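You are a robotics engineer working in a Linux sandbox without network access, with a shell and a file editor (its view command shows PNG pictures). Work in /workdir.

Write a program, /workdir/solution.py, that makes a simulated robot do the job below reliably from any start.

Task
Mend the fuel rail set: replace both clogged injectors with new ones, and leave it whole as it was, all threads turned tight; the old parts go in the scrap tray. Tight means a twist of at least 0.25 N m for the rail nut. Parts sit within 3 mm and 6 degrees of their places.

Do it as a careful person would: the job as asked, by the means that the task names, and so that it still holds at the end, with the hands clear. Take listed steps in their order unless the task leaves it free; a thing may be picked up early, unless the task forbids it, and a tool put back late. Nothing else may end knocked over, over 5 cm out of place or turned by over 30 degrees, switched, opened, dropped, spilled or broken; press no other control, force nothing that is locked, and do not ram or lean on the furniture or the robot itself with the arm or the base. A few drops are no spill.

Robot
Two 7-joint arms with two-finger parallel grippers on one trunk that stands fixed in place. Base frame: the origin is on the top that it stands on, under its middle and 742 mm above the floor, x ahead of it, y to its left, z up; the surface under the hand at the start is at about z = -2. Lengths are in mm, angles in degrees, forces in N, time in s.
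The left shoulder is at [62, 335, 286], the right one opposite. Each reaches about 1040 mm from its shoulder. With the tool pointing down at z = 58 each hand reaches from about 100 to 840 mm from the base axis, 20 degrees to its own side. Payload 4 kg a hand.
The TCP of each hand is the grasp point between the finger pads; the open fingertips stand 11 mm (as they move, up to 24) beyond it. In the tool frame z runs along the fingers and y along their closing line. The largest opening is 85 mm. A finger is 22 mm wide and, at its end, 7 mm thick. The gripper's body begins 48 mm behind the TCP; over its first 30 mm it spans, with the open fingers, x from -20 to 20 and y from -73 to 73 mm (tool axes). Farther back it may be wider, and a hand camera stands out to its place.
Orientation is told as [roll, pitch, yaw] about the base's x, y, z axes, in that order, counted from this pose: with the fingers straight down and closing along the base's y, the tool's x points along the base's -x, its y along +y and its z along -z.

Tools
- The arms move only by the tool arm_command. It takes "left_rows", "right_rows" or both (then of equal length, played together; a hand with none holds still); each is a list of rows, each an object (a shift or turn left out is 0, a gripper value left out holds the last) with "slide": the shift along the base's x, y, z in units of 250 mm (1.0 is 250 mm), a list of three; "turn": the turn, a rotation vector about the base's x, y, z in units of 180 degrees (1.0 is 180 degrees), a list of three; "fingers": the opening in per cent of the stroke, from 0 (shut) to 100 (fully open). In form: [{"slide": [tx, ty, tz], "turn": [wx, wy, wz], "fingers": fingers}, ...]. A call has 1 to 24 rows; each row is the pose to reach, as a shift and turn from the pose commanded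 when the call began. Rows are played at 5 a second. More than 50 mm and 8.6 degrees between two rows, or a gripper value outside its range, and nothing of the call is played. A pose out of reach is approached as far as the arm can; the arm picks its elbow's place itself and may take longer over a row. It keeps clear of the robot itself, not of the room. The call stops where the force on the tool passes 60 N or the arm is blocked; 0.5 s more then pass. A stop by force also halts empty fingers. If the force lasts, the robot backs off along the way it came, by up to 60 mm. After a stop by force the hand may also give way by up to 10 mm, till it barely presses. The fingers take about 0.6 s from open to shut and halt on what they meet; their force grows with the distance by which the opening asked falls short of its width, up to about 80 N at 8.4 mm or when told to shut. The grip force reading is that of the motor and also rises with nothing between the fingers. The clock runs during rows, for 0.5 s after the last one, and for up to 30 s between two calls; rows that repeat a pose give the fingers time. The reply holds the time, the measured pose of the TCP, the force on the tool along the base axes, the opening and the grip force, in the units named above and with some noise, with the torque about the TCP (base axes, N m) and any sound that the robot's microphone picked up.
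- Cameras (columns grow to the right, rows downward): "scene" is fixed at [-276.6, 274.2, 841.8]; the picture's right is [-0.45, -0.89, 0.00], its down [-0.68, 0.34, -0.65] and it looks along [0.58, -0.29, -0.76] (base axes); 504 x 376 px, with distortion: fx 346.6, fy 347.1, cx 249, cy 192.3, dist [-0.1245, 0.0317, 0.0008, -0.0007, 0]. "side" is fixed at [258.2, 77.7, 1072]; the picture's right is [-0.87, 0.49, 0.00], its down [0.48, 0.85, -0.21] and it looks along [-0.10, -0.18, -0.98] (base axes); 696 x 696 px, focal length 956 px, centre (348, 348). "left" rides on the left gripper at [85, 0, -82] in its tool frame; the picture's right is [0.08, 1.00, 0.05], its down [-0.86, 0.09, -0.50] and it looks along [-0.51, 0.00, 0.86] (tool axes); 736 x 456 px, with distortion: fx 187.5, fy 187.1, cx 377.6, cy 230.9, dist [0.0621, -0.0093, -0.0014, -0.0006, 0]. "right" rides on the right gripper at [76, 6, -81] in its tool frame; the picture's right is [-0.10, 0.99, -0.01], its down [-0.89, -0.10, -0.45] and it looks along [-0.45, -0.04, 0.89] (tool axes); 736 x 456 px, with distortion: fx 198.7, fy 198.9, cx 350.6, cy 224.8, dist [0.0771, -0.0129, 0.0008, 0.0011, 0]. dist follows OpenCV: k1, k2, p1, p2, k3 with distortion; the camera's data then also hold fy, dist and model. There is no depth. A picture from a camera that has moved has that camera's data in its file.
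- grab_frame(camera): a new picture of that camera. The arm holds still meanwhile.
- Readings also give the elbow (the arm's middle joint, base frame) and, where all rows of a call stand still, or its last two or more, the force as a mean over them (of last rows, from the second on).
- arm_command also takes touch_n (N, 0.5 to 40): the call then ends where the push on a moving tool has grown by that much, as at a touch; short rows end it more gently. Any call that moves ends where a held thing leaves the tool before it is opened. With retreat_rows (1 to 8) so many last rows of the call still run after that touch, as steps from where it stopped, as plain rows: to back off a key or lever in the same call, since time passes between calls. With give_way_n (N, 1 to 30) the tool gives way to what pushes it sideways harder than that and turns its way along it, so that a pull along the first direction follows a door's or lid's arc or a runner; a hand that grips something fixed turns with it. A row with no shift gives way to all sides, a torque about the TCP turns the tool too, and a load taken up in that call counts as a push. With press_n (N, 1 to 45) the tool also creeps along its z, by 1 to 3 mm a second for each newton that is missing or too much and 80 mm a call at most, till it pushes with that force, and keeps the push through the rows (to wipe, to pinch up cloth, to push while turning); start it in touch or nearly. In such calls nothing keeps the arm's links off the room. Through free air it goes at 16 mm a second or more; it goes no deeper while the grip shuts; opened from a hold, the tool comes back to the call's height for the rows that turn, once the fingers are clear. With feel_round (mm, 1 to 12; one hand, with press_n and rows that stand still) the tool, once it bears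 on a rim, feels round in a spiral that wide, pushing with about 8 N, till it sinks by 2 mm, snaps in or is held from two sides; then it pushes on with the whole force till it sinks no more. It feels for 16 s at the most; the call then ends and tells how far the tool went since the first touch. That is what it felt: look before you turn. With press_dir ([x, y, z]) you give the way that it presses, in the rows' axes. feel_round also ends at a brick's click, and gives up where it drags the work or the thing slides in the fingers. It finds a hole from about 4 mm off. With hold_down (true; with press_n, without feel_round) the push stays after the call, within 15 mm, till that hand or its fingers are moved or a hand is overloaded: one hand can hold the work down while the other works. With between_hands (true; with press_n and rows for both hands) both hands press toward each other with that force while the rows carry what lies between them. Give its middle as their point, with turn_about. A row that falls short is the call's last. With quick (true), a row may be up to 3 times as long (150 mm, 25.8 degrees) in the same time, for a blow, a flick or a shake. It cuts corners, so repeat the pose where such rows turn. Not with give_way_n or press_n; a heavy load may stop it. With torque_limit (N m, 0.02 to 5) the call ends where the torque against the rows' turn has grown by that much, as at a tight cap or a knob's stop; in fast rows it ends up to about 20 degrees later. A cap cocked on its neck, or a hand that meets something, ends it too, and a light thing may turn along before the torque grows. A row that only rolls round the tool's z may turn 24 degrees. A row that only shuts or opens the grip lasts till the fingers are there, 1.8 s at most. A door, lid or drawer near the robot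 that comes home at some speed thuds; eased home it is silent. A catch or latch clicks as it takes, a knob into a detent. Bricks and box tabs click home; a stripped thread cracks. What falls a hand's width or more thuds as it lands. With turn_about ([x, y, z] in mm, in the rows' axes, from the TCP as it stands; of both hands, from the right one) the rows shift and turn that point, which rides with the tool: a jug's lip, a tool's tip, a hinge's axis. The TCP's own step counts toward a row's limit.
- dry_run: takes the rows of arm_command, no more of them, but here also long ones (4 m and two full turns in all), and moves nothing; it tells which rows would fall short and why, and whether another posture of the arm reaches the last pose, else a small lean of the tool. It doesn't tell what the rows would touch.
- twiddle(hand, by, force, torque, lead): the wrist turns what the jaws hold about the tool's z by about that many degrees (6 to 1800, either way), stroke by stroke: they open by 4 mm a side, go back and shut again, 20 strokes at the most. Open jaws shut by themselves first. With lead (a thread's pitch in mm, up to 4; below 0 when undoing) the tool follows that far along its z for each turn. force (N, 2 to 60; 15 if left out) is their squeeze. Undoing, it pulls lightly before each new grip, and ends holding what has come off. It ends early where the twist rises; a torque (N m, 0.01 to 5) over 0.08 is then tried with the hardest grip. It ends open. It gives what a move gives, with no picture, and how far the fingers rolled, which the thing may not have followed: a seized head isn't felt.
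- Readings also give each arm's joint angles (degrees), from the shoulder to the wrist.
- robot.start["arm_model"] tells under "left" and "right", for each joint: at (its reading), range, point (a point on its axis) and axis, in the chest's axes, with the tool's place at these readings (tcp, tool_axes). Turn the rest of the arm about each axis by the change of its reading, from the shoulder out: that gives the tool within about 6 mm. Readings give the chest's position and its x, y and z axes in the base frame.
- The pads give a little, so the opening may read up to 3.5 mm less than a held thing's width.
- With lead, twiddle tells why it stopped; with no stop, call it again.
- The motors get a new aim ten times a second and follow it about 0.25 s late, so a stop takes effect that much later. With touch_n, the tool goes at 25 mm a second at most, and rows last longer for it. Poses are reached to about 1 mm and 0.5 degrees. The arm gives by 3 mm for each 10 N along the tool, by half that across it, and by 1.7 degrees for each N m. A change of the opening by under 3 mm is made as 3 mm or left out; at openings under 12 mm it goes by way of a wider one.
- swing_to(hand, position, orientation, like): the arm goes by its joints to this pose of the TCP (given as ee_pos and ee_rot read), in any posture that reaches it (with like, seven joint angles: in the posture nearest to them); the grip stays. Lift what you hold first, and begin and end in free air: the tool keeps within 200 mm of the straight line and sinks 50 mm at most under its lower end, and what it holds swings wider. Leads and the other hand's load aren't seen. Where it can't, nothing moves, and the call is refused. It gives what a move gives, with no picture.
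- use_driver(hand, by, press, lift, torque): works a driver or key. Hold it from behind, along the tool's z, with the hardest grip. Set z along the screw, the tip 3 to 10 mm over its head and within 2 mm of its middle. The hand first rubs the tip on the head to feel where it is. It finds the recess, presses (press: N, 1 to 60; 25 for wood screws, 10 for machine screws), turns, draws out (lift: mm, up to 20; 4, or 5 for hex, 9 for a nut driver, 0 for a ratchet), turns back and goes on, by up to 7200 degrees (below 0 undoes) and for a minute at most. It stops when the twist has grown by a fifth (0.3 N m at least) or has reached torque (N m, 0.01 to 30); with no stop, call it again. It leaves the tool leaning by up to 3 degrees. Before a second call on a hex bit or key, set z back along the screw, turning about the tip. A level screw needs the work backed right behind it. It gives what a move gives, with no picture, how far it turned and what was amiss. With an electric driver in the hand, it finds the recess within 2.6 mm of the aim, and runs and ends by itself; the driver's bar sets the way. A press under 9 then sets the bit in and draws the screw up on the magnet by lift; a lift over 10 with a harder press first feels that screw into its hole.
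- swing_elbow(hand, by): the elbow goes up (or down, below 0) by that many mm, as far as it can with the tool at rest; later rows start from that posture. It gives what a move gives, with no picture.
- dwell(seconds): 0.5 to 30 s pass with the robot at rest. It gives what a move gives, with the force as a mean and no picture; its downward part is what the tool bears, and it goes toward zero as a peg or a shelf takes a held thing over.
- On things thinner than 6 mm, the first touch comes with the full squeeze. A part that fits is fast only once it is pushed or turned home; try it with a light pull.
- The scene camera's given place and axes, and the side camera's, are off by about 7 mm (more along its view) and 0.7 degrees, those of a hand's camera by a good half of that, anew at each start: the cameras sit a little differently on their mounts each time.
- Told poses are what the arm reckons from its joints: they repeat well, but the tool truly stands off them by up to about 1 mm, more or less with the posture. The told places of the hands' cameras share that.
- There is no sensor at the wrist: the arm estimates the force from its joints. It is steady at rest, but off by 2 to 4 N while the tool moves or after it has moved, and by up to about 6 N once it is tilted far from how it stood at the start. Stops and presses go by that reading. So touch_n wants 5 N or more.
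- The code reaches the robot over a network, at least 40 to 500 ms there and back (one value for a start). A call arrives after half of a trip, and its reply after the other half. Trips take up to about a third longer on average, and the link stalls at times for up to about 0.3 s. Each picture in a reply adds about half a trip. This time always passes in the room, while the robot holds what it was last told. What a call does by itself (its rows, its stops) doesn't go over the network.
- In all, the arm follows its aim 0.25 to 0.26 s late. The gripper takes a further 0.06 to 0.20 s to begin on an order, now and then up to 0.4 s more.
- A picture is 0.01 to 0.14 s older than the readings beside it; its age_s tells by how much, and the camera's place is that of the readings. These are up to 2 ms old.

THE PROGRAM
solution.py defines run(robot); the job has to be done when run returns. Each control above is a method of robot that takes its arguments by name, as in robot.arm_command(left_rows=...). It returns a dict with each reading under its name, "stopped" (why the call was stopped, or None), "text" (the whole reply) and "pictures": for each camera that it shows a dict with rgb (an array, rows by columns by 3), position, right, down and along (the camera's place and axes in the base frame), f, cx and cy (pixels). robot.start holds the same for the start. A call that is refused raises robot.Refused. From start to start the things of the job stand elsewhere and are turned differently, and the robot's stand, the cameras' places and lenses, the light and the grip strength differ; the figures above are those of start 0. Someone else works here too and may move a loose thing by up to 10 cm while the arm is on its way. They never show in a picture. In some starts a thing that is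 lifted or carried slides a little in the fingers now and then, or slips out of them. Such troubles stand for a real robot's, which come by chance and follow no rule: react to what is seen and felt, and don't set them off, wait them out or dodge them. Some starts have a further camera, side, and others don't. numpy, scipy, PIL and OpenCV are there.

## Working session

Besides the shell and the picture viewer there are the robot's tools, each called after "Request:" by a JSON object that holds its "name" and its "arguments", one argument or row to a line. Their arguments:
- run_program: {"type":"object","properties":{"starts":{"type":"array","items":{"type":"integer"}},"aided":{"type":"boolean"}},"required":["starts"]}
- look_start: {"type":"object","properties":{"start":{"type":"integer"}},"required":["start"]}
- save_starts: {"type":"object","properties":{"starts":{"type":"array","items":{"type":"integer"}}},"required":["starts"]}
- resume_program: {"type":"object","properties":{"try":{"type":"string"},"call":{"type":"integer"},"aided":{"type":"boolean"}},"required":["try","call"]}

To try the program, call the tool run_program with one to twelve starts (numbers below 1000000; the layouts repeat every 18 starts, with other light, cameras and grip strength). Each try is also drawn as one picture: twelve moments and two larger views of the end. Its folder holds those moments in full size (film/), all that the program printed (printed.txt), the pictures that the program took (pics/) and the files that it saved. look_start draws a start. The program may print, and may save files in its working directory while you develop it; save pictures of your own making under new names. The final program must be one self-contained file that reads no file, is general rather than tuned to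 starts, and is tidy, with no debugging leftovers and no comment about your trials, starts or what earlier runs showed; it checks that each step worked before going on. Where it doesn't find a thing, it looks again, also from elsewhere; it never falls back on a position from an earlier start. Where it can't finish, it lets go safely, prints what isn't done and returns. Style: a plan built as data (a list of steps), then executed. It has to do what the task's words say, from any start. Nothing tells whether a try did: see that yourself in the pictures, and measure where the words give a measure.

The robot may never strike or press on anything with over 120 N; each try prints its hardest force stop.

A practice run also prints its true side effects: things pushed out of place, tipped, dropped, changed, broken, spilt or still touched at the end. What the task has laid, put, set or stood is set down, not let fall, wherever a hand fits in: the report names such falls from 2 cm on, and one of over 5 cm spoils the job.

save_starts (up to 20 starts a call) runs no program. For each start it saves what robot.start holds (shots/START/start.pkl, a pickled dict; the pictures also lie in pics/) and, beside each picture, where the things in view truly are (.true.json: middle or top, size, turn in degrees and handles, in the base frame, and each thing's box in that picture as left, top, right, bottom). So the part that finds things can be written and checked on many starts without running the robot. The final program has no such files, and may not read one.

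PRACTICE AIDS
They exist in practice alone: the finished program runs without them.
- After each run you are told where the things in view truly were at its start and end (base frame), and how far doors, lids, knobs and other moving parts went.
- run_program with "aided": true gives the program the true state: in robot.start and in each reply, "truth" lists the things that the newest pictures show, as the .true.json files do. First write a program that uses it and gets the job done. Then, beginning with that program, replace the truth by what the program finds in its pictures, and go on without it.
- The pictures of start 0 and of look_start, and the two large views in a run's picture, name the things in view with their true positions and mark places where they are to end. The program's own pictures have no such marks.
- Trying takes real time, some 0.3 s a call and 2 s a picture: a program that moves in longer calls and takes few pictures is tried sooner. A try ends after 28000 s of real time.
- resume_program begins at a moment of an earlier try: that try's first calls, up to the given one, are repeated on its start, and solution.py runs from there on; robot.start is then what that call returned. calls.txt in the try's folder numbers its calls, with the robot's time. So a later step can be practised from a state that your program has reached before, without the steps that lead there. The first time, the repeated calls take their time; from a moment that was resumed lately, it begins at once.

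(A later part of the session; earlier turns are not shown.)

```bash
cd /workdir; python3 -c "
import json,pickle,glob
for i in range(18):
    seen={}
    for f in glob.glob(f'shots/{i}/pics/*.true.json'):
        for t in json.load(open(f))['things']:
            seen[(t['name'],tuple(t.get('centre',t.get('top'))))]=t
    s=pickle.load(open(f'shots/{i}/start.pkl','rb'))
    print('==',i,list(s['pictures']),s['left_ee_pos'],s['left_ee_rot'],s['right_ee_pos'],s['right_ee_rot'])
    for k in sorted(seen):
        t=seen[k]; print('  ',k,t['size'],t['yaw'],t.get('tilt'),t.get('foot_top_z'))
"
```

```text
== 0 ['scene', 'right', 'left', 'side'] [367.2, 79.6, 373.0] [0.0, 0.1, -0.1] [465.4, -400.1, 352.1] [-0.2, 0.1, 0.0]
   ('clogged injector', (236.0, -59.0, 72.0)) [19.0, 29.0, 61.0] -80.0 0 [41.0, 102.0]
   ('clogged injector', (248.0, -127.0, 72.0)) [19.0, 29.0, 61.0] -80.0 0 [41.0, 102.0]
   ('fuel rail', (235.0, -24.0, 115.0)) [323.0, 21.0, 44.0] -80.0 0 [93.0, 137.0]
   ('leaflet', (484.0, 116.0, 128.0)) [412.0, 189.0, 260.0] -84.0 0 [-2.0, 258.0]
   ('port injector', (33.0, 201.0, 8.0)) [19.0, 29.0, 61.0] 75.0 90 [-4.0, 20.0]
   ('port injector', (214.0, 76.0, 72.0)) [19.0, 29.0, 61.0] -80.0 0 [41.0, 102.0]
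   ('port injector', (225.0, 9.0, 72.0)) [19.0, 29.0, 61.0] -80.0 0 [41.0, 102.0]
   ('port injector', (279.0, 148.0, 8.0)) [19.0, 29.0, 61.0] 57.0 94 [-6.0, 22.0]
   ('rail nut', (210.0, 124.0, 133.0)) [24.0, 24.0, 14.0] -71.0 0 [126.0, 140.0]
   ('rail nut', (261.0, -173.0, 132.0)) [24.0, 24.0, 14.0] -149.0 0 [125.0, 139.0]
   ('scrap tray', (292.0, -315.0, 16.0)) [136.0, 136.0, 36.0] -67.0 0 [-2.0, 34.0]
   ('scrap tray inside', (292.0, -315.0, 2.0)) [124.0, 124.0] 113.0 None None
== 1 ['scene', 'right', 'left', 'side'] [327.2, 185.4, 414.9] [0.0, 0.0, 0.0] [356.9, -118.9, 372.9] [0.0, -0.1, 0.0]
   ('clogged injector', (198.0, 185.0, 63.0)) [19.0, 28.0, 60.0] -84.0 0 [33.0, 94.0]
   ('clogged injector', (213.0, 49.0, 63.0)) [19.0, 28.0, 60.0] -84.0 0 [33.0, 94.0]
   ('fuel rail', (214.0, 83.0, 107.0)) [321.0, 21.0, 44.0] -84.0 0 [85.0, 129.0]
   ('leaflet', (501.0, 135.0, 121.0)) [413.0, 189.0, 261.0] -74.0 0 [-10.0, 251.0]
   ('port injector', (149.0, 164.0, -1.0)) [19.0, 28.0, 60.0] 66.0 90 [-12.0, 11.0]
   ('port injector', (206.0, 117.0, 63.0)) [19.0, 28.0, 60.0] -84.0 0 [33.0, 94.0]
   ('port injector', (221.0, -19.0, 63.0)) [19.0, 28.0, 60.0] -84.0 0 [33.0, 94.0]
   ('port injector', (294.0, 259.0, -1.0)) [19.0, 28.0, 60.0] 98.0 90 [-12.0, 11.0]
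   ('rail nut', (197.0, 232.0, 125.0)) [24.0, 24.0, 14.0] -16.0 0 [118.0, 132.0]
   ('rail nut', (231.0, -66.0, 123.0)) [24.0, 24.0, 14.0] 34.0 0 [116.0, 130.0]
   ('scrap tray', (255.0, -200.0, 8.0)) [130.0, 130.0, 35.0] -69.0 0 [-10.0, 26.0]
   ('scrap tray inside', (255.0, -200.0, -6.0)) [118.0, 118.0] 111.0 None None
== 2 ['scene', 'right', 'left', 'side'] [371.5, 271.1, 346.5] [0.0, 0.0, 0.0] [368.7, -73.1, 396.8] [0.0, 0.1, 0.0]
   ('clogged injector', (249.0, -7.0, 68.0)) [19.0, 28.0, 59.0] -103.0 0 [38.0, 97.0]
   ('clogged injector', (265.0, 58.0, 68.0)) [19.0, 28.0, 59.0] -103.0 0 [38.0, 97.0]
   ('fuel rail', (277.0, 90.0, 110.0)) [315.0, 21.0, 43.0] -103.0 0 [89.0, 132.0]
   ('leaflet', (539.0, 126.0, 137.0)) [447.0, 205.0, 282.0] -98.0 0 [-4.0, 278.0]
   ('port injector', (280.0, 124.0, 68.0)) [19.0, 28.0, 59.0] -103.0 0 [38.0, 97.0]
   ('port injector', (295.0, 189.0, 68.0)) [19.0, 28.0, 59.0] -103.0 0 [38.0, 97.0]
   ('port injector', (342.0, 391.0, 6.0)) [19.0, 28.0, 59.0] 39.0 82 [-12.0, 23.0]
   ('port injector', (425.0, 419.0, 5.0)) [19.0, 28.0, 59.0] 80.0 90 [-7.0, 16.0]
   ('rail nut', (243.0, -54.0, 126.0)) [23.0, 23.0, 14.0] -103.0 0 [119.0, 133.0]
   ('rail nut', (310.0, 233.0, 127.0)) [23.0, 23.0, 14.0] 19.0 0 [120.0, 134.0]
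   ('scrap tray', (219.0, -198.0, 13.0)) [137.0, 137.0, 34.0] -86.0 0 [-4.0, 30.0]
   ('scrap tray inside', (219.0, -198.0, 0.0)) [124.0, 124.0] 94.0 None None
== 3 ['scene', 'right', 'left', 'side'] [315.2, 205.5, 432.9] [0.0, 0.0, 0.0] [359.6, -109.5, 435.3] [0.0, 0.0, 0.0]
   ('clogged injector', (255.0, 194.0, 77.0)) [21.0, 32.0, 68.0] -81.0 0 [43.0, 111.0]
   ('clogged injector', (280.0, 42.0, 77.0)) [21.0, 32.0, 68.0] -81.0 0 [43.0, 111.0]
   ('fuel rail', (279.0, 81.0, 125.0)) [361.0, 23.0, 49.0] -81.0 0 [101.0, 150.0]
   ('leaflet', (515.0, 225.0, 129.0)) [424.0, 195.0, 268.0] -82.0 0 [-5.0, 263.0]
   ('port injector', (184.0, 56.0, 6.0)) [21.0, 32.0, 68.0] -37.0 90 [-7.0, 20.0]
   ('port injector', (198.0, 427.0, 4.0)) [21.0, 32.0, 68.0] 125.0 90 [-9.0, 17.0]
   ('port injector', (267.0, 118.0, 77.0)) [21.0, 32.0, 68.0] -81.0 0 [43.0, 111.0]
   ('port injector', (293.0, -34.0, 77.0)) [21.0, 32.0, 68.0] -81.0 0 [43.0, 111.0]
   ('rail nut', (251.0, 247.0, 143.0)) [27.0, 27.0, 16.0] -81.0 0 [135.0, 151.0]
   ('rail nut', (307.0, -86.0, 143.0)) [27.0, 27.0, 16.0] -81.0 0 [135.0, 151.0]
   ('scrap tray', (326.0, -189.0, 14.0)) [121.0, 121.0, 38.0] -82.0 0 [-5.0, 32.0]
   ('scrap tray inside', (326.0, -189.0, -1.0)) [110.0, 110.0] 98.0 None None
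== 4 ['scene', 'right', 'left', 'side'] [432.4, 329.4, 319.9] [0.0, -0.1, 0.0] [361.2, -104.3, 375.3] [0.0, 0.0, 0.0]
   ('clogged injector', (197.0, 162.0, 70.0)) [19.0, 28.0, 59.0] -80.0 0 [41.0, 99.0]
   ('clogged injector', (230.0, -35.0, 70.0)) [19.0, 28.0, 59.0] -80.0 0 [41.0, 99.0]
   ('fuel rail', (218.0, 64.0, 112.0)) [313.0, 20.0, 43.0] -80.0 0 [91.0, 134.0]
   ('leaflet', (493.0, 42.0, 125.0)) [401.0, 184.0, 254.0] -74.0 0 [-1.0, 252.0]
   ('port injector', (84.0, 145.0, 7.0)) [19.0, 28.0, 59.0] 3.0 90 [-4.0, 18.0]
   ('port injector', (109.0, 225.0, 7.0)) [19.0, 28.0, 59.0] -25.0 90 [-4.0, 18.0]
   ('port injector', (208.0, 97.0, 70.0)) [19.0, 28.0, 59.0] -80.0 0 [41.0, 99.0]
   ('port injector', (219.0, 31.0, 70.0)) [19.0, 28.0, 59.0] -80.0 0 [41.0, 99.0]
   ('rail nut', (193.0, 209.0, 128.0)) [23.0, 23.0, 14.0] -80.0 0 [121.0, 135.0]
   ('rail nut', (242.0, -80.0, 129.0)) [23.0, 23.0, 14.0] 126.0 0 [122.0, 136.0]
   ('scrap tray', (272.0, -199.0, 17.0)) [134.0, 134.0, 36.0] -93.0 0 [-1.0, 35.0]
   ('scrap tray inside', (272.0, -199.0, 3.0)) [121.0, 121.0] 87.0 None None
== 5 ['scene', 'right', 'left', 'side'] [434.9, 433.3, 364.6] [0.0, 0.1, -0.1] [457.5, -46.6, 372.5] [0.0, 0.0, 0.0]
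   ('clogged injector', (279.0, 194.0, 68.0)) [19.0, 28.0, 59.0] -90.0 0 [38.0, 97.0]
   ('clogged injector', (280.0, -7.0, 68.0)) [19.0, 28.0, 59.0] -90.0 0 [38.0, 97.0]
   ('fuel rail', (284.0, 93.0, 110.0)) [314.0, 20.0, 43.0] -90.0 0 [89.0, 132.0]
   ('leaflet', (568.0, 124.0, 124.0)) [405.0, 186.0, 256.0] -100.0 0 [-4.0, 252.0]
   ('port injector', (198.0, 399.0, 5.0)) [19.0, 28.0, 59.0] 62.0 90 [-7.0, 16.0]
   ('port injector', (199.0, 7.0, 5.0)) [19.0, 28.0, 59.0] -135.0 90 [-7.0, 16.0]
   ('port injector', (279.0, 127.0, 68.0)) [19.0, 28.0, 59.0] -90.0 0 [38.0, 97.0]
   ('port injector', (280.0, 60.0, 68.0)) [19.0, 28.0, 59.0] -90.0 0 [38.0, 97.0]
   ('rail nut', (284.0, -53.0, 127.0)) [23.0, 23.0, 14.0] -80.0 0 [120.0, 134.0]
   ('rail nut', (284.0, 240.0, 125.0)) [23.0, 23.0, 14.0] -90.0 0 [119.0, 132.0]
   ('scrap tray', (292.0, -177.0, 15.0)) [135.0, 135.0, 38.0] -80.0 0 [-4.0, 34.0]
   ('scrap tray inside', (292.0, -177.0, 1.0)) [123.0, 123.0] 100.0 None None
== 6 ['scene', 'right', 'left', 'side'] [491.1, 232.9, 328.6] [0.0, 0.0, 0.0] [348.0, -141.5, 413.9] [-0.1, 0.1, 0.1]
   ('clogged injector', (256.0, 177.0, 70.0)) [20.0, 30.0, 64.0] -83.0 0 [38.0, 102.0]
   ('clogged injector', (265.0, 105.0, 70.0)) [20.0, 30.0, 64.0] -83.0 0 [38.0, 102.0]
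   ('fuel rail', (274.0, 70.0, 116.0)) [341.0, 22.0, 46.0] -83.0 0 [93.0, 139.0]
   ('leaflet', (545.0, 180.0, 129.0)) [432.0, 198.0, 273.0] -83.0 0 [-7.0, 266.0]
   ('port injector', (84.0, 177.0, 2.0)) [20.0, 30.0, 64.0] 139.0 90 [-10.0, 14.0]
   ('port injector', (168.0, 48.0, 2.0)) [20.0, 30.0, 64.0] -43.0 90 [-10.0, 14.0]
   ('port injector', (274.0, 33.0, 70.0)) [20.0, 30.0, 64.0] -83.0 0 [38.0, 102.0]
   ('port injector', (283.0, -39.0, 70.0)) [20.0, 30.0, 64.0] -83.0 0 [38.0, 102.0]
   ('rail nut', (255.0, 228.0, 133.0)) [25.0, 25.0, 15.0] 71.0 0 [126.0, 141.0]
   ('rail nut', (294.0, -88.0, 135.0)) [25.0, 25.0, 15.0] 139.0 0 [127.0, 142.0]
   ('scrap tray', (319.0, -214.0, 11.0)) [138.0, 138.0, 36.0] -91.0 0 [-7.0, 29.0]
   ('scrap tray inside', (319.0, -214.0, -3.0)) [125.0, 125.0] 89.0 None None
== 7 ['scene', 'right', 'left', 'side'] [338.4, 164.7, 362.8] [0.0, 0.1, 0.2] [423.4, -179.7, 359.4] [0.0, -0.1, 0.1]
   ('clogged injector', (240.0, 140.0, 66.0)) [19.0, 28.0, 59.0] -78.0 0 [36.0, 96.0]
   ('clogged injector', (269.0, 8.0, 66.0)) [19.0, 28.0, 59.0] -78.0 0 [36.0, 96.0]
   ('fuel rail', (266.0, 42.0, 108.0)) [315.0, 21.0, 43.0] -78.0 0 [87.0, 130.0]
   ('leaflet', (498.0, 63.0, 120.0)) [398.0, 182.0, 251.0] -73.0 0 [-6.0, 245.0]
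   ('port injector', (185.0, 173.0, 7.0)) [19.0, 28.0, 59.0] -153.0 90 [-8.0, 22.0]
   ('port injector', (254.0, 74.0, 66.0)) [19.0, 28.0, 59.0] -78.0 0 [36.0, 96.0]
   ('port injector', (283.0, -57.0, 66.0)) [19.0, 28.0, 59.0] -78.0 0 [36.0, 96.0]
   ('port injector', (355.0, 344.0, 6.0)) [19.0, 28.0, 59.0] 13.0 90 [-10.0, 21.0]
   ('rail nut', (234.0, 186.0, 124.0)) [23.0, 23.0, 14.0] -78.0 0 [117.0, 131.0]
   ('rail nut', (298.0, -102.0, 127.0)) [23.0, 23.0, 14.0] 47.0 0 [120.0, 134.0]
   ('scrap tray', (311.0, -264.0, 12.0)) [127.0, 127.0, 35.0] -92.0 0 [-6.0, 29.0]
   ('scrap tray inside', (311.0, -264.0, -2.0)) [115.0, 115.0] 88.0 None None
== 8 ['scene', 'right', 'left', 'side'] [459.3, -18.3, 385.1] [0.0, 0.0, 0.0] [449.8, -476.7, 371.7] [0.0, 0.0, 0.0]
   ('clogged injector', (301.0, -129.0, 66.0)) [19.0, 28.0, 59.0] -90.0 0 [36.0, 96.0]
   ('clogged injector', (302.0, -196.0, 66.0)) [19.0, 28.0, 59.0] -90.0 0 [36.0, 96.0]
   ('fuel rail', (306.0, -95.0, 109.0)) [315.0, 21.0, 43.0] -90.0 0 [87.0, 130.0]
   ('leaflet', (577.0, -152.0, 137.0)) [453.0, 208.0, 286.0] -88.0 0 [-6.0, 280.0]
   ('port injector', (285.0, 106.0, 3.0)) [19.0, 28.0, 59.0] 136.0 90 [-8.0, 14.0]
   ('port injector', (301.0, -61.0, 66.0)) [19.0, 28.0, 59.0] -90.0 0 [36.0, 96.0]
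   ('port injector', (301.0, 6.0, 66.0)) [19.0, 28.0, 59.0] -90.0 0 [36.0, 96.0]
   ('port injector', (309.0, 278.0, 4.0)) [19.0, 28.0, 59.0] 111.0 90 [-7.0, 16.0]
   ('rail nut', (305.0, 52.0, 126.0)) [23.0, 23.0, 14.0] -16.0 0 [119.0, 133.0]
   ('rail nut', (307.0, -242.0, 124.0)) [23.0, 23.0, 14.0] -90.0 0 [117.0, 131.0]
   ('scrap tray', (294.0, -371.0, 11.0)) [137.0, 137.0, 34.0] -92.0 0 [-6.0, 28.0]
   ('scrap tray inside', (294.0, -371.0, -2.0)) [124.0, 124.0] 88.0 None None
== 9 ['scene', 'right', 'left', 'side'] [341.9, 307.9, 393.0] [0.1, -0.1, 0.0] [373.3, -45.4, 339.9] [0.0, 0.0, 0.0]
   ('clogged injector', (227.0, 79.0, 65.0)) [19.0, 28.0, 60.0] -95.0 0 [35.0, 95.0]
   ('clogged injector', (239.0, 213.0, 65.0)) [19.0, 28.0, 60.0] -95.0 0 [35.0, 95.0]
   ('fuel rail', (235.0, 112.0, 108.0)) [317.0, 21.0, 43.0] -95.0 0 [86.0, 129.0]
   ('leaflet', (496.0, 4.0, 129.0)) [433.0, 199.0, 274.0] -106.0 0 [-7.0, 266.0]
   ('port injector', (154.0, 317.0, 1.0)) [19.0, 28.0, 60.0] -79.0 90 [-10.0, 13.0]
   ('port injector', (221.0, 11.0, 65.0)) [19.0, 28.0, 60.0] -95.0 0 [35.0, 95.0]
   ('port injector', (233.0, 146.0, 65.0)) [19.0, 28.0, 60.0] -95.0 0 [35.0, 95.0]
   ('port injector', (416.0, 295.0, 1.0)) [19.0, 28.0, 60.0] -52.0 90 [-10.0, 13.0]
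   ('rail nut', (222.0, -36.0, 125.0)) [23.0, 23.0, 14.0] -95.0 0 [118.0, 132.0]
   ('rail nut', (248.0, 260.0, 123.0)) [23.0, 23.0, 14.0] -95.0 0 [116.0, 130.0]
   ('scrap tray', (192.0, -180.0, 11.0)) [125.0, 125.0, 36.0] -89.0 0 [-7.0, 29.0]
   ('scrap tray inside', (192.0, -180.0, -3.0)) [113.0, 113.0] 91.0 None None
== 10 ['scene', 'right', 'left', 'side'] [459.5, -1.5, 386.5] [0.0, 0.0, -0.1] [393.3, -435.1, 388.6] [0.0, -0.1, 0.2]
   ('clogged injector', (249.0, -191.0, 71.0)) [19.0, 28.0, 59.0] -101.0 0 [42.0, 101.0]
   ('clogged injector', (262.0, -126.0, 71.0)) [19.0, 28.0, 59.0] -101.0 0 [42.0, 101.0]
   ('fuel rail', (273.0, -94.0, 113.0)) [314.0, 20.0, 43.0] -101.0 0 [92.0, 135.0]
   ('leaflet', (577.0, -71.0, 142.0)) [450.0, 206.0, 284.0] -100.0 0 [0.0, 284.0]
   ('port injector', (142.0, -7.0, 8.0)) [19.0, 28.0, 59.0] -71.0 90 [-3.0, 20.0]
   ('port injector', (274.0, -60.0, 71.0)) [19.0, 28.0, 59.0] -101.0 0 [42.0, 101.0]
   ('port injector', (287.0, 6.0, 71.0)) [19.0, 28.0, 59.0] -101.0 0 [42.0, 101.0]
   ('port injector', (418.0, 133.0, 8.0)) [19.0, 28.0, 59.0] 178.0 90 [-3.0, 20.0]
   ('rail nut', (245.0, -238.0, 129.0)) [23.0, 23.0, 14.0] -101.0 0 [122.0, 136.0]
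   ('rail nut', (300.0, 50.0, 129.0)) [23.0, 23.0, 14.0] -101.0 0 [122.0, 136.0]
   ('scrap tray', (194.0, -382.0, 18.0)) [123.0, 123.0, 37.0] -97.0 0 [0.0, 37.0]
   ('scrap tray inside', (194.0, -382.0, 4.0)) [112.0, 112.0] 83.0 None None
== 11 ['scene', 'right', 'left', 'side'] [366.5, 82.7, 337.2] [0.0, 0.1, -0.1] [307.8, -216.8, 411.0] [0.0, -0.1, 0.1]
   ('clogged injector', (276.0, 72.0, 73.0)) [21.0, 32.0, 67.0] -89.0 0 [39.0, 106.0]
   ('clogged injector', (278.0, -157.0, 73.0)) [21.0, 32.0, 67.0] -89.0 0 [39.0, 106.0]
   ('fuel rail', (282.0, -42.0, 121.0)) [358.0, 23.0, 49.0] -89.0 0 [97.0, 145.0]
   ('leaflet', (573.0, -48.0, 114.0)) [390.0, 179.0, 246.0] -87.0 0 [-9.0, 238.0]
   ('port injector', (124.0, 214.0, 3.0)) [21.0, 32.0, 67.0] -110.0 90 [-11.0, 16.0]
   ('port injector', (277.0, -81.0, 73.0)) [21.0, 32.0, 67.0] -89.0 0 [39.0, 106.0]
   ('port injector', (277.0, -4.0, 73.0)) [21.0, 32.0, 67.0] -89.0 0 [39.0, 106.0]
   ('port injector', (414.0, 120.0, 3.0)) [21.0, 32.0, 67.0] -126.0 90 [-11.0, 16.0]
   ('rail nut', (280.0, 125.0, 139.0)) [26.0, 26.0, 16.0] -89.0 0 [131.0, 146.0]
   ('rail nut', (284.0, -210.0, 139.0)) [26.0, 26.0, 16.0] 84.0 0 [131.0, 147.0]
   ('scrap tray', (154.0, -76.0, 10.0)) [136.0, 136.0, 37.0] 0.0 0 [-9.0, 28.0]
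   ('scrap tray inside', (154.0, -76.0, -4.0)) [123.0, 123.0] -180.0 None None
== 12 ['scene', 'right', 'left', 'side'] [387.5, 247.8, 380.9] [0.0, 0.0, 0.0] [364.6, -88.8, 395.7] [0.1, 0.0, 0.0]
   ('clogged injector', (266.0, -49.0, 68.0)) [19.0, 28.0, 60.0] -97.0 0 [38.0, 97.0]
   ('clogged injector', (284.0, 86.0, 68.0)) [19.0, 28.0, 60.0] -97.0 0 [38.0, 97.0]
   ('fuel rail', (284.0, 51.0, 110.0)) [319.0, 21.0, 43.0] -97.0 0 [89.0, 132.0]
   ('leaflet', (580.0, 135.0, 133.0)) [436.0, 200.0, 275.0] -91.0 0 [-5.0, 270.0]
   ('port injector', (153.0, 93.0, 4.0)) [19.0, 28.0, 60.0] -145.0 90 [-8.0, 15.0]
   ('port injector', (226.0, 383.0, 4.0)) [19.0, 28.0, 60.0] 65.0 90 [-8.0, 15.0]
   ('port injector', (275.0, 18.0, 68.0)) [19.0, 28.0, 60.0] -97.0 0 [38.0, 97.0]
   ('port injector', (293.0, 153.0, 68.0)) [19.0, 28.0, 60.0] -97.0 0 [38.0, 97.0]
   ('rail nut', (265.0, -97.0, 126.0)) [24.0, 24.0, 14.0] -97.0 0 [119.0, 133.0]
   ('rail nut', (303.0, 199.0, 126.0)) [24.0, 24.0, 14.0] -97.0 0 [119.0, 133.0]
   ('scrap tray', (238.0, -247.0, 13.0)) [123.0, 123.0, 36.0] -84.0 0 [-5.0, 31.0]
   ('scrap tray inside', (238.0, -247.0, -1.0)) [112.0, 112.0] 96.0 None None
== 13 ['scene', 'right', 'left', 'side'] [342.8, 153.3, 392.6] [0.0, 0.0, -0.1] [426.0, -173.6, 351.2] [0.0, 0.0, 0.0]
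   ('clogged injector', (262.0, -40.0, 71.0)) [19.0, 29.0, 61.0] -93.0 0 [41.0, 102.0]
   ('clogged injector', (269.0, 99.0, 71.0)) [19.0, 29.0, 61.0] -93.0 0 [41.0, 102.0]
   ('fuel rail', (272.0, 64.0, 115.0)) [327.0, 21.0, 44.0] -93.0 0 [93.0, 138.0]
   ('leaflet', (540.0, 55.0, 127.0)) [412.0, 189.0, 260.0] -102.0 0 [-3.0, 257.0]
   ('port injector', (265.0, 30.0, 71.0)) [19.0, 29.0, 61.0] -93.0 0 [41.0, 102.0]
   ('port injector', (272.0, 169.0, 71.0)) [19.0, 29.0, 61.0] -93.0 0 [41.0, 102.0]
   ('port injector', (323.0, 132.0, 28.0)) [19.0, 29.0, 61.0] 129.0 0 [-3.0, 58.0]
   ('port injector', (369.0, 236.0, 7.0)) [19.0, 29.0, 61.0] -39.0 90 [-5.0, 20.0]
   ('rail nut', (264.0, -88.0, 131.0)) [24.0, 24.0, 14.0] -93.0 0 [124.0, 139.0]
   ('rail nut', (280.0, 217.0, 133.0)) [24.0, 24.0, 14.0] -170.0 0 [126.0, 141.0]
   ('scrap tray', (236.0, -234.0, 16.0)) [138.0, 138.0, 38.0] -92.0 0 [-3.0, 35.0]
   ('scrap tray inside', (236.0, -234.0, 1.0)) [125.0, 125.0] 88.0 None None
== 14 ['scene', 'right', 'left', 'side'] [541.8, 44.5, 350.2] [0.0, -0.1, 0.0] [453.4, -432.8, 334.4] [0.0, 0.0, 0.0]
   ('clogged injector', (183.0, 9.0, 74.0)) [21.0, 31.0, 66.0] -55.0 0 [41.0, 107.0]
   ('clogged injector', (226.0, -52.0, 74.0)) [21.0, 31.0, 66.0] -55.0 0 [41.0, 107.0]
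   ('fuel rail', (252.0, -80.0, 121.0)) [349.0, 23.0, 48.0] -55.0 0 [97.0, 145.0]
   ('leaflet', (401.0, 161.0, 127.0)) [419.0, 192.0, 265.0] -55.0 0 [-6.0, 259.0]
   ('leaflet', (728.0, 274.0, 127.0)) [419.0, 192.0, 265.0] 119.0 0 [-6.0, 259.0]
   ('port injector', (51.0, 176.0, 4.0)) [21.0, 31.0, 66.0] 79.0 90 [-9.0, 16.0]
   ('port injector', (92.0, 240.0, 6.0)) [21.0, 31.0, 66.0] 29.0 90 [-8.0, 19.0]
   ('port injector', (269.0, -113.0, 74.0)) [21.0, 31.0, 66.0] -55.0 0 [41.0, 107.0]
   ('port injector', (311.0, -174.0, 74.0)) [21.0, 31.0, 66.0] -55.0 0 [41.0, 107.0]
   ('rail nut', (158.0, 54.0, 139.0)) [26.0, 26.0, 16.0] 108.0 0 [131.0, 146.0]
   ('rail nut', (345.0, -213.0, 138.0)) [26.0, 26.0, 16.0] -55.0 0 [130.0, 146.0]
   ('scrap tray', (372.0, -332.0, 11.0)) [140.0, 140.0, 32.0] 108.0 0 [-6.0, 27.0]
   ('scrap tray inside', (372.0, -332.0, -2.0)) [127.0, 127.0] -72.0 None None
== 15 ['scene', 'right', 'left', 'side'] [363.9, 96.0, 383.2] [0.0, 0.0, 0.0] [404.9, -217.0, 357.1] [0.0, 0.0, 0.0]
   ('clogged injector', (286.0, -14.0, 77.0)) [21.0, 31.0, 66.0] -81.0 0 [44.0, 109.0]
   ('clogged injector', (310.0, -162.0, 77.0)) [21.0, 31.0, 66.0] -81.0 0 [44.0, 109.0]
   ('fuel rail', (297.0, -50.0, 124.0)) [351.0, 23.0, 48.0] -81.0 0 [100.0, 148.0]
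   ('leaflet', (586.0, -44.0, 139.0)) [450.0, 206.0, 284.0] -90.0 0 [-3.0, 281.0]
   ('port injector', (125.0, 86.0, 8.0)) [21.0, 31.0, 66.0] 175.0 90 [-5.0, 21.0]
   ('port injector', (243.0, 321.0, 8.0)) [21.0, 31.0, 66.0] -24.0 90 [-5.0, 21.0]
   ('port injector', (275.0, 60.0, 77.0)) [21.0, 31.0, 66.0] -81.0 0 [44.0, 109.0]
   ('port injector', (298.0, -88.0, 77.0)) [21.0, 31.0, 66.0] -81.0 0 [44.0, 109.0]
   ('rail nut', (272.0, 112.0, 141.0)) [26.0, 26.0, 16.0] 61.0 0 [134.0, 149.0]
   ('rail nut', (323.0, -212.0, 141.0)) [26.0, 26.0, 16.0] -81.0 0 [133.0, 149.0]
   ('scrap tray', (340.0, -352.0, 14.0)) [137.0, 137.0, 34.0] -88.0 0 [-3.0, 31.0]
   ('scrap tray inside', (340.0, -352.0, 0.0)) [124.0, 124.0] 92.0 None None
== 16 ['scene', 'right', 'left', 'side'] [333.0, 173.1, 417.6] [0.1, -0.1, -0.4] [359.3, -111.4, 410.3] [0.0, 0.2, 0.0]
   ('clogged injector', (255.0, 51.0, 78.0)) [21.0, 32.0, 67.0] -99.0 0 [44.0, 112.0]
   ('clogged injector', (279.0, 202.0, 78.0)) [21.0, 32.0, 67.0] -99.0 0 [44.0, 112.0]
   ('fuel rail', (267.0, 88.0, 126.0)) [359.0, 23.0, 49.0] -99.0 0 [102.0, 151.0]
   ('leaflet', (557.0, -7.0, 129.0)) [420.0, 193.0, 266.0] -95.0 0 [-4.0, 262.0]
   ('port injector', (140.0, 115.0, 6.0)) [21.0, 32.0, 67.0] -77.0 90 [-7.0, 19.0]
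   ('port injector', (243.0, -25.0, 78.0)) [21.0, 32.0, 67.0] -99.0 0 [44.0, 112.0]
   ('port injector', (243.0, 343.0, 9.0)) [21.0, 32.0, 67.0] -169.0 90 [-7.0, 25.0]
   ('port injector', (267.0, 126.0, 78.0)) [21.0, 32.0, 67.0] -99.0 0 [44.0, 112.0]
   ('rail nut', (240.0, -78.0, 144.0)) [27.0, 27.0, 16.0] -99.0 0 [136.0, 152.0]
   ('rail nut', (293.0, 253.0, 144.0)) [27.0, 27.0, 16.0] -99.0 0 [136.0, 152.0]
   ('scrap tray', (214.0, -214.0, 15.0)) [138.0, 138.0, 37.0] -103.0 0 [-4.0, 33.0]
   ('scrap tray inside', (214.0, -214.0, 1.0)) [125.0, 125.0] 77.0 None None
== 17 ['scene', 'right', 'left', 'side'] [458.6, 28.7, 413.2] [0.0, 0.0, 0.0] [397.5, -510.3, 396.0] [0.0, 0.0, 0.0]
   ('clogged injector', (198.0, -37.0, 68.0)) [19.0, 28.0, 60.0] -84.0 0 [38.0, 98.0]
   ('clogged injector', (212.0, -173.0, 68.0)) [19.0, 28.0, 60.0] -84.0 0 [38.0, 98.0]
   ('fuel rail', (206.0, -71.0, 111.0)) [320.0, 21.0, 44.0] -84.0 0 [89.0, 133.0]
   ('leaflet', (505.0, 84.0, 130.0)) [427.0, 196.0, 270.0] -84.0 0 [-5.0, 265.0]
   ('port injector', (109.0, -26.0, 4.0)) [19.0, 28.0, 60.0] 58.0 90 [-8.0, 15.0]
   ('port injector', (191.0, 30.0, 68.0)) [19.0, 28.0, 60.0] -84.0 0 [38.0, 98.0]
   ('port injector', (205.0, -105.0, 68.0)) [19.0, 28.0, 60.0] -84.0 0 [38.0, 98.0]
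   ('port injector', (287.0, 143.0, 4.0)) [19.0, 28.0, 60.0] 169.0 90 [-8.0, 15.0]
   ('rail nut', (190.0, 78.0, 128.0)) [24.0, 24.0, 14.0] 142.0 0 [121.0, 135.0]
   ('rail nut', (222.0, -220.0, 129.0)) [24.0, 24.0, 14.0] -65.0 0 [122.0, 136.0]
   ('scrap tray', (244.0, -355.0, 13.0)) [130.0, 130.0, 36.0] -64.0 0 [-5.0, 31.0]
   ('scrap tray inside', (244.0, -355.0, -1.0)) [118.0, 118.0] 116.0 None None
```

```bash
cd /workdir; mkdir -p dev; cat > dev/base.py <<'EOF'
import numpy as np, cv2, time, pickle
from scipy.spatial.transform import Rotation as Rot
np.set_printoptions(precision=2, suppress=True, linewidth=200)
DOWN = np.diag([-1.0, 1.0, -1.0])
def rot(axis, deg):
    a = np.asarray(axis, float)
    return Rot.from_rotvec(a / np.linalg.norm(a) * np.radians(deg)).as_matrix()
def rz(d): return rot([0,0,1], d)
def ry(d): return rot([0,1,0], d)
def rx(d): return rot([1,0,0], d)
class Arm:
    def __init__(s, robot, name):
        s.robot, s.name = robot, name
        s.take(robot.start)
    def take(s, r):
        n = s.name
        s.r = r
        s.p = np.array(r[n+'_ee_pos']); s.R = Rot.from_euler('xyz', r[n+'_ee_rot'], degrees=True).as_matrix() @ DOWN
        s.gap = r[n+'_finger_gap']; s.f = np.array(r[n+'_contact_force']); s.q = np.array(r[n+'_joint angles'])
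        s.tq = np.array(r[n+'_wrist_torque'])
        return r
    def show(s, tag=''):
        r = s.r; n = s.name
        extra = [l for l in r['text'].split('\n') if not l.startswith(('left_','right_','chest','t:'))]
        print(tag, 't', r['t'], s.p, r[n+'_ee_rot'], 'gap', s.gap, 'gf', r[n+'_grip_force'], 'F', s.f, 'T', s.tq, r['stopped'], extra)
    def rows(s, rows, **k):
        return s.take(s.robot.arm_command(**{s.name+'_rows': rows}, **k))
    def move(s, p=None, R=None, gap=None, step=45, astep=8, hold=0, **k):
        p = s.p if p is None else np.asarray(p, float); R = s.R if R is None else R
        while True:
            d = p - s.p; w = Rot.from_matrix(R @ s.R.T).as_rotvec(degrees=True)
            n = max(1, int(np.ceil(max(np.linalg.norm(d)/step, np.linalg.norm(w)/astep))))
            m = min(n, 24 - hold)
            rows = [dict(slide=list(d*(i+1)/n/250), turn=list(w*(i+1)/n/180)) for i in range(m)]
            if m == n: rows += [dict(rows[-1]) for _ in range(hold)]
            if gap is not None: rows[0]['fingers'] = gap/85*100
            r = s.rows(rows, **k)
            if m == n or r['stopped']: return r
    def grip(s, gap):
        return s.rows([dict(fingers=gap/85*100)])
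    def swing(s, p, R, like=None):
        e = Rot.from_matrix(R @ DOWN.T).as_euler('xyz', degrees=True)
        k = {} if like is None else dict(like=list(map(float, like)))
        return s.take(s.robot.swing_to(hand=s.name, position=list(map(float,p)), orientation=list(map(float,e)), **k))
    def look(s, tag=None):
        r = s.robot.grab_frame(camera=s.name)
        pic = r['pictures'][s.name]
        if tag:
            pickle.dump(dict(pic=pic, p=s.p, R=s.R, gap=s.gap, truth=r.get('truth')), open(f'{tag}.pkl','wb'))
        return r
def things(r, name):
    return [t for t in r['truth'] if t['name'] == name]
EOF
cat > dev/e1.py <<'EOF'
def run(robot):
    L = Arm(robot,'left'); Rr = Arm(robot,'right')
    print(robot.start['truth'])
    print([a for a in dir(robot) if not a.startswith('_')])
    L.move([260, 100, 330], rz(10)@DOWN); L.show('a'); print(L.r.keys(), L.r['pictures'].keys()); print(L.r['text'])
    r = L.look('a'); print(r.keys(), r['text'])
    L.move([210, 124, 175], rz(10)@DOWN); L.show('b'); L.look('b'); print(L.q)
    L.move([235, -24, 175], rz(10)@DOWN); L.show('c'); L.look('c'); print(L.q)
    L.move([175, 20, 150], rz(10)@ry(-20)@DOWN); L.show('d'); L.look('d'); print(L.q)
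    L.move([175, 110, 150], rz(10)@ry(-20)@DOWN); L.show('e'); L.look('e'); print(L.q)
    L.move([250, 160, 220], rz(10)@DOWN); L.show('f0')
    L.move([290, 190, 200], rz(-80)@DOWN); L.show('f'); L.look('f'); print(L.q)
    L.move([300, 190, 70], rz(-80)@DOWN); L.show('g'); L.look('g'); print(L.q)
    L.move([300, 200, 200], rz(-80)@DOWN); L.show('g2')
    L.move([200, 240, 200], rz(0)@DOWN); L.show('h0')
    L.move([200, 240, 80], rz(0)@DOWN); L.show('h'); L.look('h'); print(L.q)
    L.move([110, 200, 60], rz(0)@DOWN); L.show('i'); L.look('i'); print(L.q)
    L.move([110, 200, 200], rz(0)@DOWN); L.show('j')
    L.move([330, 110, 260], rz(6)@ry(-15)@DOWN); L.show('k'); L.look('k')
EOF
cat dev/base.py dev/e1.py > solution.py
```

```text
(no output)
```

Request:
{"name": "run_program", "arguments": {
  "starts": [0],
  "aided": true
}}

```text
start 0: the program ran to its end; ended at 33 s after 24 calls; force stops 0; side effects: none; picture: runs/002_start0/film.png
truly, at the start (base frame, mm): fuel rail middle [235.0, -24.0, 115.0], turned -80.0 degrees; port injector middle [214.0, 76.0, 72.0], turned -80.0 degrees; port injector middle [225.0, 9.0, 72.0], turned -80.0 degrees; port injector middle [279.0, 148.0, 8.0], turned 57.0 degrees; port injector middle [33.0, 201.0, 8.0], turned 75.0 degrees; rail nut middle [210.0, 124.0, 133.0], turned -71.0 degrees; rail nut middle [261.0, -173.0, 132.0], turned -149.0 degrees; clogged injector middle [236.0, -59.0, 72.0], turned -80.0 degrees; clogged injector middle [248.0, -127.0, 72.0], turned -80.0 degrees; scrap tray inside top [292.0, -315.0, 2.0], turned 113.0 degrees; leaflet middle [484.0, 116.0, 128.0], turned -84.0 degrees; scrap tray middle [292.0, -315.0, 16.0], turned -67.0 degrees
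truly, at the end (base frame, mm): fuel rail middle [235.0, -24.0, 115.0], turned -80.0 degrees; port injector middle [214.0, 76.0, 72.0], turned -80.0 degrees; port injector middle [225.0, 9.0, 72.0], turned -80.0 degrees; port injector middle [279.0, 148.0, 8.0], turned 57.0 degrees; port injector middle [33.0, 201.0, 8.0], turned 75.0 degrees; rail nut middle [210.0, 124.0, 133.0], turned -71.0 degrees; rail nut middle [261.0, -173.0, 132.0], turned -149.0 degrees; clogged injector middle [236.0, -59.0, 72.0], turned -80.0 degrees; clogged injector middle [248.0, -127.0, 72.0], turned -80.0 degrees; scrap tray inside top [292.0, -315.0, 2.0], turned 113.0 degrees; leaflet middle [484.0, 116.0, 128.0], turned -84.0 degrees; scrap tray middle [292.0, -315.0, 16.0], turned -67.0 degrees
 6.1 [175.8  20.6 150.7] [-0.4, -20.2, 10.0] gap 85.3 gf 0.1 F [-0.2  1.   1.1] T [-0.37  0.   -0.08] None ["left joints allow a turn about the tool's z of: [170.0, -310.0]"]
[ 87.5  17.9  -0.5 123.3  29.1  45.2  60.2]
e t 7.4 [174.6 109.5 150.1] [0.1, -20.1, 10.1] gap 85.3 gf 0.0 F [ 0.2  0.3 -0.5] T [-0.21  0.02 -0.09] None ["left joints allow a turn about the tool's z of: [120.0, -240.0]"]
[ 86.    8.9  -1.4 137.2  31.4  41.3  57.3]
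f0 t 9.7 [249.6 159.9 220.2] [-0.1, 0.2, 9.8] gap 85.3 gf 0.1 F [ 0.2 -0.2  1. ] T [-0.04  0.12 -0.05] None ["left joints allow a turn about the tool's z of: [40.0, -300.0]"]
f t 16.1 [290.8 190.  199.4] [0.2, -0.2, -80.1] gap 85.3 gf 0.1 F [ 0.3 -1.5  0.1] T [ 0.12  0.06 -0.06] None ["left joints allow a turn about the tool's z of: [40.0, -360.0]"]
[150.9 -57.8  64.9 127.   50.3  88.  155.5]
g t 17.5 [299.  190.2  69.7] [0.0, 0.3, -79.9] gap 85.3 gf 0.1 F [-0.3  1.5  0.5] T [-0.37  0.02 -0.08] None ["left joints allow a turn about the tool's z of: [30.0, -360.0]"]
[157.6 -70.1  85.1 137.4  72.6  79.  145.8]
g2 t 18.9 [300.  200.4 200.9] [0.1, -0.3, -79.9] gap 85.3 gf 0.0 F [-0.3 -0.3 -0.9] T [-0.13 -0.05 -0.17] None ["left joints allow a turn about the tool's z of: [40.0, -360.0]"]
h0 t 21.6 [200.6 239.9 199.8] [-0.2, 0.1, 0.1] gap 85.3 gf 0.1 F [0.7 0.2 2.4] T [-0.05  0.12 -0.1 ] None ["left joints allow a turn about the tool's z of: [10.0, -330.0]"]
h t 27.1 [200.3 239.3 147.6] [0.1, 0.0, 0.0] gap 85.3 gf 0.1 F [-0.2  0.  -0.6] T [-0.11 -0.03  0.01] None ['left hand out of reach, approached as far as the arm can: row 2 (row 2: joint 4 at its end (1 is at the shoulder); short by 28.0 mm and 0.0 degrees)', "left joints allow a turn about the tool's z of: [20.0, -360.0]"]
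[  2.6  -3.1 -28.  144.9  -2.2  37.8 151.1]
i t 28.8 [198.5 239.  146.1] [0.1, -0.1, 0.0] gap 85.3 gf 0.1 F [-0.4  1.7  2.2] T [-0.4   0.04  0.03] None ['left hand out of reach, approached as far as the arm can: row 1 (row 1: joint 4 at its end (1 is at the shoulder); short by 41.0 mm and 0.0 degrees)', "left joints allow a turn about the tool's z of: [20.0, -360.0]"]
[-13.2  -3.2 -43.  145.1  -3.4  37.3 153. ]
j t 30.3 [109.8 199.4 200. ] [0.2, -0.1, -0.1] gap 85.3 gf 0.1 F [ 0.1  0.5 -1.2] T [-0.17  0.1  -0.12] None ["left joints allow a turn about the tool's z of: [30.0, -130.0]"]
k t 32.5 [330.7 109.9 259.1] [0.2, -14.4, 6.0] gap 85.3 gf 0.0 F [ 0.8 -0.6  0. ] T [-0.11  0.13 -0.03] None ["left joints allow a turn about the tool's z of: [40.0, -130.0]"]
```

```bash
cd /workdir; ls runs/002_start0 runs/002_start0/pics; head -c 5500 runs/002_start0/printed.txt | tail -c 3300; head -5 runs/002_start0/calls.txt | cut -c1-300
```

```text
runs/002_start0:
a.pkl
b.pkl
c.pkl
calls.txt
d.pkl
e.pkl
f.pkl
film
film.png
g.pkl
h.pkl
i.pkl
k.pkl
pics
printed.txt
solution.py

runs/002_start0/pics:
000_left.json
000_left.png
000_right.json
000_right.png
000_scene.json
000_scene.png
000_side.json
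000_side.png
002_left.json
002_left.png
004_left.json
004_left.png
006_left.json
006_left.png
009_left.json
009_left.png
011_left.json
011_left.png
015_left.json
015_left.png
017_left.json
017_left.png
023_left.json
023_left.png
025_left.json
025_left.png
029_left.json
029_left.png
t the tool's z of", 'chest position', 'chest axes', 'truth', 'pictures']) dict_keys([])
t: 1.4
left_ee_pos: [259.2, 99.8, 329.9]
left_ee_rot: [0.1, 0.0, 10.0]
left_contact_force: [-0.2, -1.8, 1.0]
left_wrist_torque: [0.2, -0.01, -0.05]
left_finger_gap: 85.3
left_grip_force: 0.1
left_joint angles: [28.7, 0.3, -20.1, 102.1, 0.1, 77.8, 121.1]
left_elbow: [63.1, 335.0, 707.1]
right_ee_pos: [465.4, -400.0, 352.0]
right_ee_rot: [-0.2, 0.1, 0.0]
right_contact_force: [0.1, 0.2, -0.3]
right_wrist_torque: [-0.02, 0.01, 0.0]
right_finger_gap: 85.3
right_grip_force: 0.2
right_joint angles: [38.5, 23.3, 73.0, 84.1, -22.0, 88.9, -146.5]
right_elbow: [200.1, -231.2, 670.0]
left joints allow a turn about the tool's z of: [50.0, -290.0]
chest position: [-0.0, 0.1, 285.6]
chest axes: [[1.0, 0.0, 0.0], [0.0, 1.0, 0.0], [0.0, 0.0, 1.0]]
dict_keys(['stopped', 'text', 'taken', 'truth', 'pictures']) taken
b t 3.0 [210.7 124.  175. ] [0.0, 0.1, 10.0] gap 85.3 gf 0.2 F [1.2 0.2 0. ] T [-0.06  0.23  0.05] None ["left joints allow a turn about the tool's z of: [60.0, -290.0]"]
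[ 31.6   5.4 -23.3 129.7   2.8  45.4 113.1]
c t 4.6 [234.9 -24.  174.5] [0.1, 0.1, 10.0] gap 85.3 gf 0.1 F [ 0.1 -0.7  0.4] T [ 0.02  0.03 -0.09] None ["left joints allow a turn about the tool's z of: [140.0, -330.0]"]
[ 45.1  23.  -24.6 106.9  11.7  52.7  94.8]
d t 6.1 [175.8  20.6 150.7] [-0.4, -20.2, 10.0] gap 85.3 gf 0.1 F [-0.2  1.   1.1] T [-0.37  0.   -0.08] None ["left joints allow a turn about the tool's z of: [170.0, -310.0]"]
[ 87.5  17.9  -0.5 123.3  29.1  45.2  60.2]
e t 7.4 [174.6 109.5 150.1] [0.1, -20.1, 10.1] gap 85.3 gf 0.0 F [ 0.2  0.3 -0.5] T [-0.21  0.02 -0.09] None ["left joints allow a turn about the tool's z of: [120.0, -240.0]"]
[ 86.    8.9  -1.4 137.2  31.4  41.3  57.3]
f0 t 9.7 [249.6 159.9 220.2] [-0.1, 0.2, 9.8] gap 85.3 gf 0.1 F [ 0.2 -0.2  1. ] T [-0.04  0.12 -0.05] None ["left joints allow a turn about the tool's z of: [40.0, -300.0]"]
f t 16.1 [290.8 190.  199.4] [0.2, -0.2, -80.1] gap 85.3 gf 0.1 F [ 0.3 -1.5  0.1] T [ 0.12  0.06 -0.06] None ["left joints allow a turn about the tool's z of: [40.0, -360.0]"]
[150.9 -57.8  64.9 127.   50.3  88.  155.5]
g t 17.5 [299.  190.2  69.7] [0.0, 0.3, -79.9] gap 85.3 gf 0.1 F [-0.3  1.5  0.5] T [-0.37  0.02 -0.08] None ["left joints allow a turn about the tool's z of: [30.0, -360.0]"]
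[157.6 -70.1  85.1 137.4  72.6  79.  145.8]
g2 t 18.9 [300.  200.4 200.9] [0.1, -0.3, -79.9] gap 85.3 gf 0.0 F [-0.3 -0.3 -0.9] T [-0.13 -0.05 -0.17] None ["left joints allow a turn about the tool's z of: [40.0, -360.0]"]
h0 t 21.6 [200.6 239.9 199.8] [-0.2, 0.1, 0.1] gap 85.3 gf 0.1 F [0.7 0.2 2.4] T [-0.05  0.12 -0.1 ] None ["left joints allow a turn about the tool's z of: [10.0, -330.0]"]
h t 27.1 [200.3 239.3 147.6] [0.1, 0.0, 0.0] gap 85.3 gf 0.1 F [-0.2  0.  -0.6] T [-0.11 -0.03  0.01] None ['left hand out of reach, approached as far as the arm can: row 2 (row 2: joint 4 at its end (1 is at the shoulder); short by 28.0 mm and 0.0 degrees)', "left joints allow a turn about the tool's z of: [20.0, -360.0]"]
[  2.6  -3.1 -28.  144.9  -2.2  37.8 151.1]
i t 28.8 [198.5 239.  146.1] [0.1, -0.1, 0.0] gap 85.3 gf 0.1 F [-0.4  1.7  2.2] T [-0.4   0.04  0.03] None ['left hand out of reach, approached as far as the arm can: row 1 (row 1: joint 4 1 1.4 s arm_command
2 1.5 s grab_frame
3 3.0 s arm_command
4 3.1 s grab_frame
5 4.6 s arm_command
```

View /workdir/runs/002_start0/film.png

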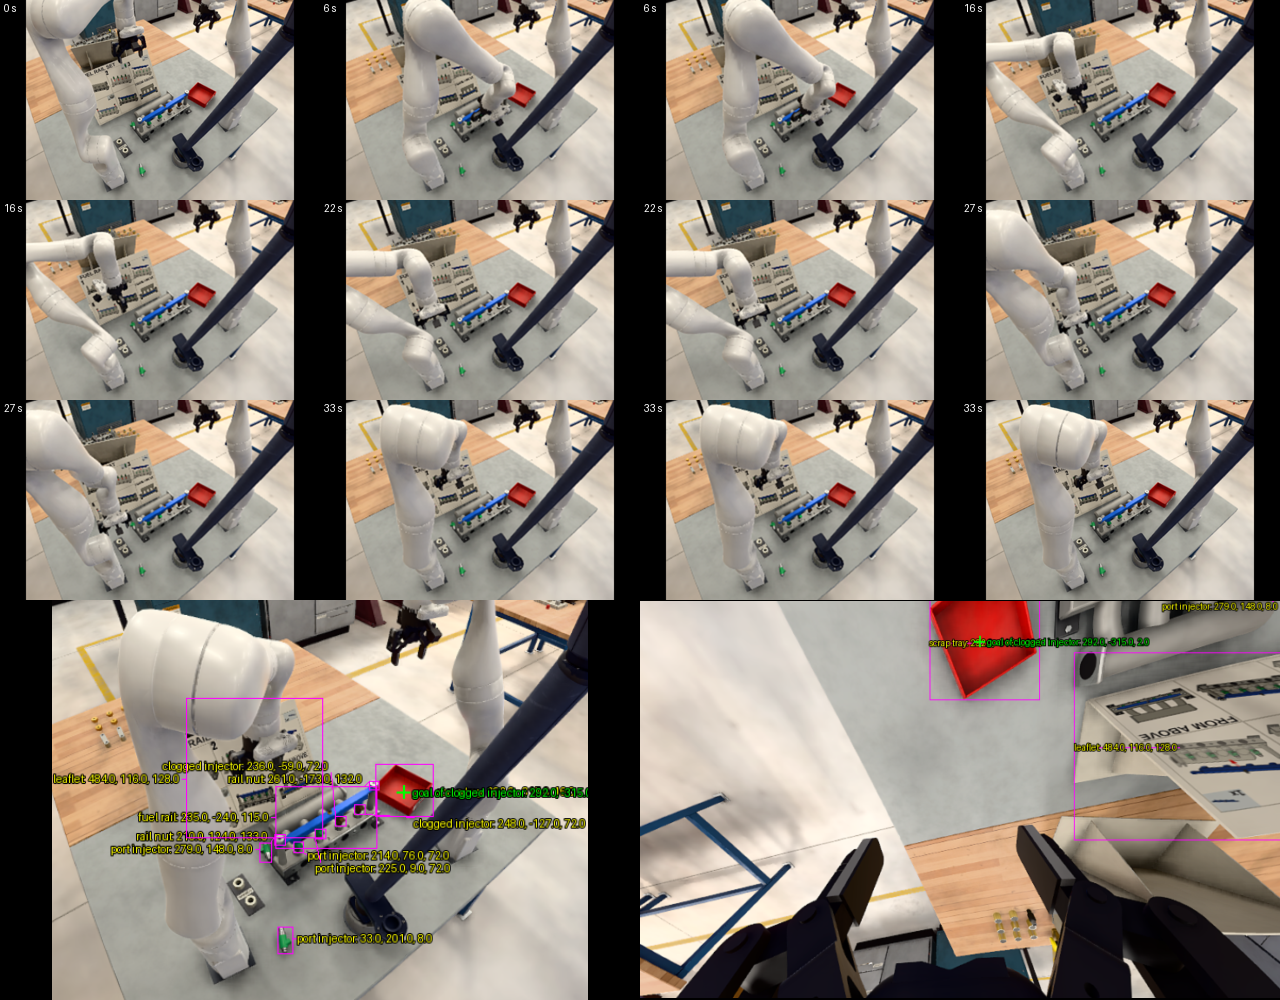

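```bash
cd /workdir; cat > dev/mont.py <<'EOF'
import sys, cv2, numpy as np
def mont(files, out, cols=2, scale=1.0, crop=None, flip=False, label=True):
    ims=[]
    for f in files:
        im = cv2.imread(f) if isinstance(f,str) else f
        if crop: im = im[crop[1]:crop[3], crop[0]:crop[2]]
        if flip: im = im[::-1, ::-1]
        im = cv2.resize(im, None, fx=scale, fy=scale, interpolation=cv2.INTER_CUBIC if scale>=1 else cv2.INTER_AREA)
        if label and isinstance(f,str): cv2.putText(im, f.split('/')[-1][:-4], (3,14), 0, 0.5, (0,255,255), 1)
        ims.append(im)
    h=max(i.shape[0] for i in ims); w=max(i.shape[1] for i in ims)
    ims=[cv2.copyMakeBorder(i,0,h-i.shape[0],0,w-i.shape[1],0) for i in ims]
    while len(ims)%cols: ims.append(np.zeros_like(ims[0]))
    cv2.imwrite(out, np.vstack([np.hstack(ims[i:i+cols]) for i in range(0,len(ims),cols)]))
EOF
python3 -c "
import sys; sys.path.insert(0,'dev')
from mont import *
d='runs/002_start0/pics/'
mont([d+f'{i:03d}_left.png' for i in (4,6,9,17)],'v/a.jpg',2,1.0,flip=True)
mont([d+f'{i:03d}_left.png' for i in (11,)],'v/b.jpg',1,4,crop=(150,60,450,260),flip=True)
"
```

```text
(no output)
```

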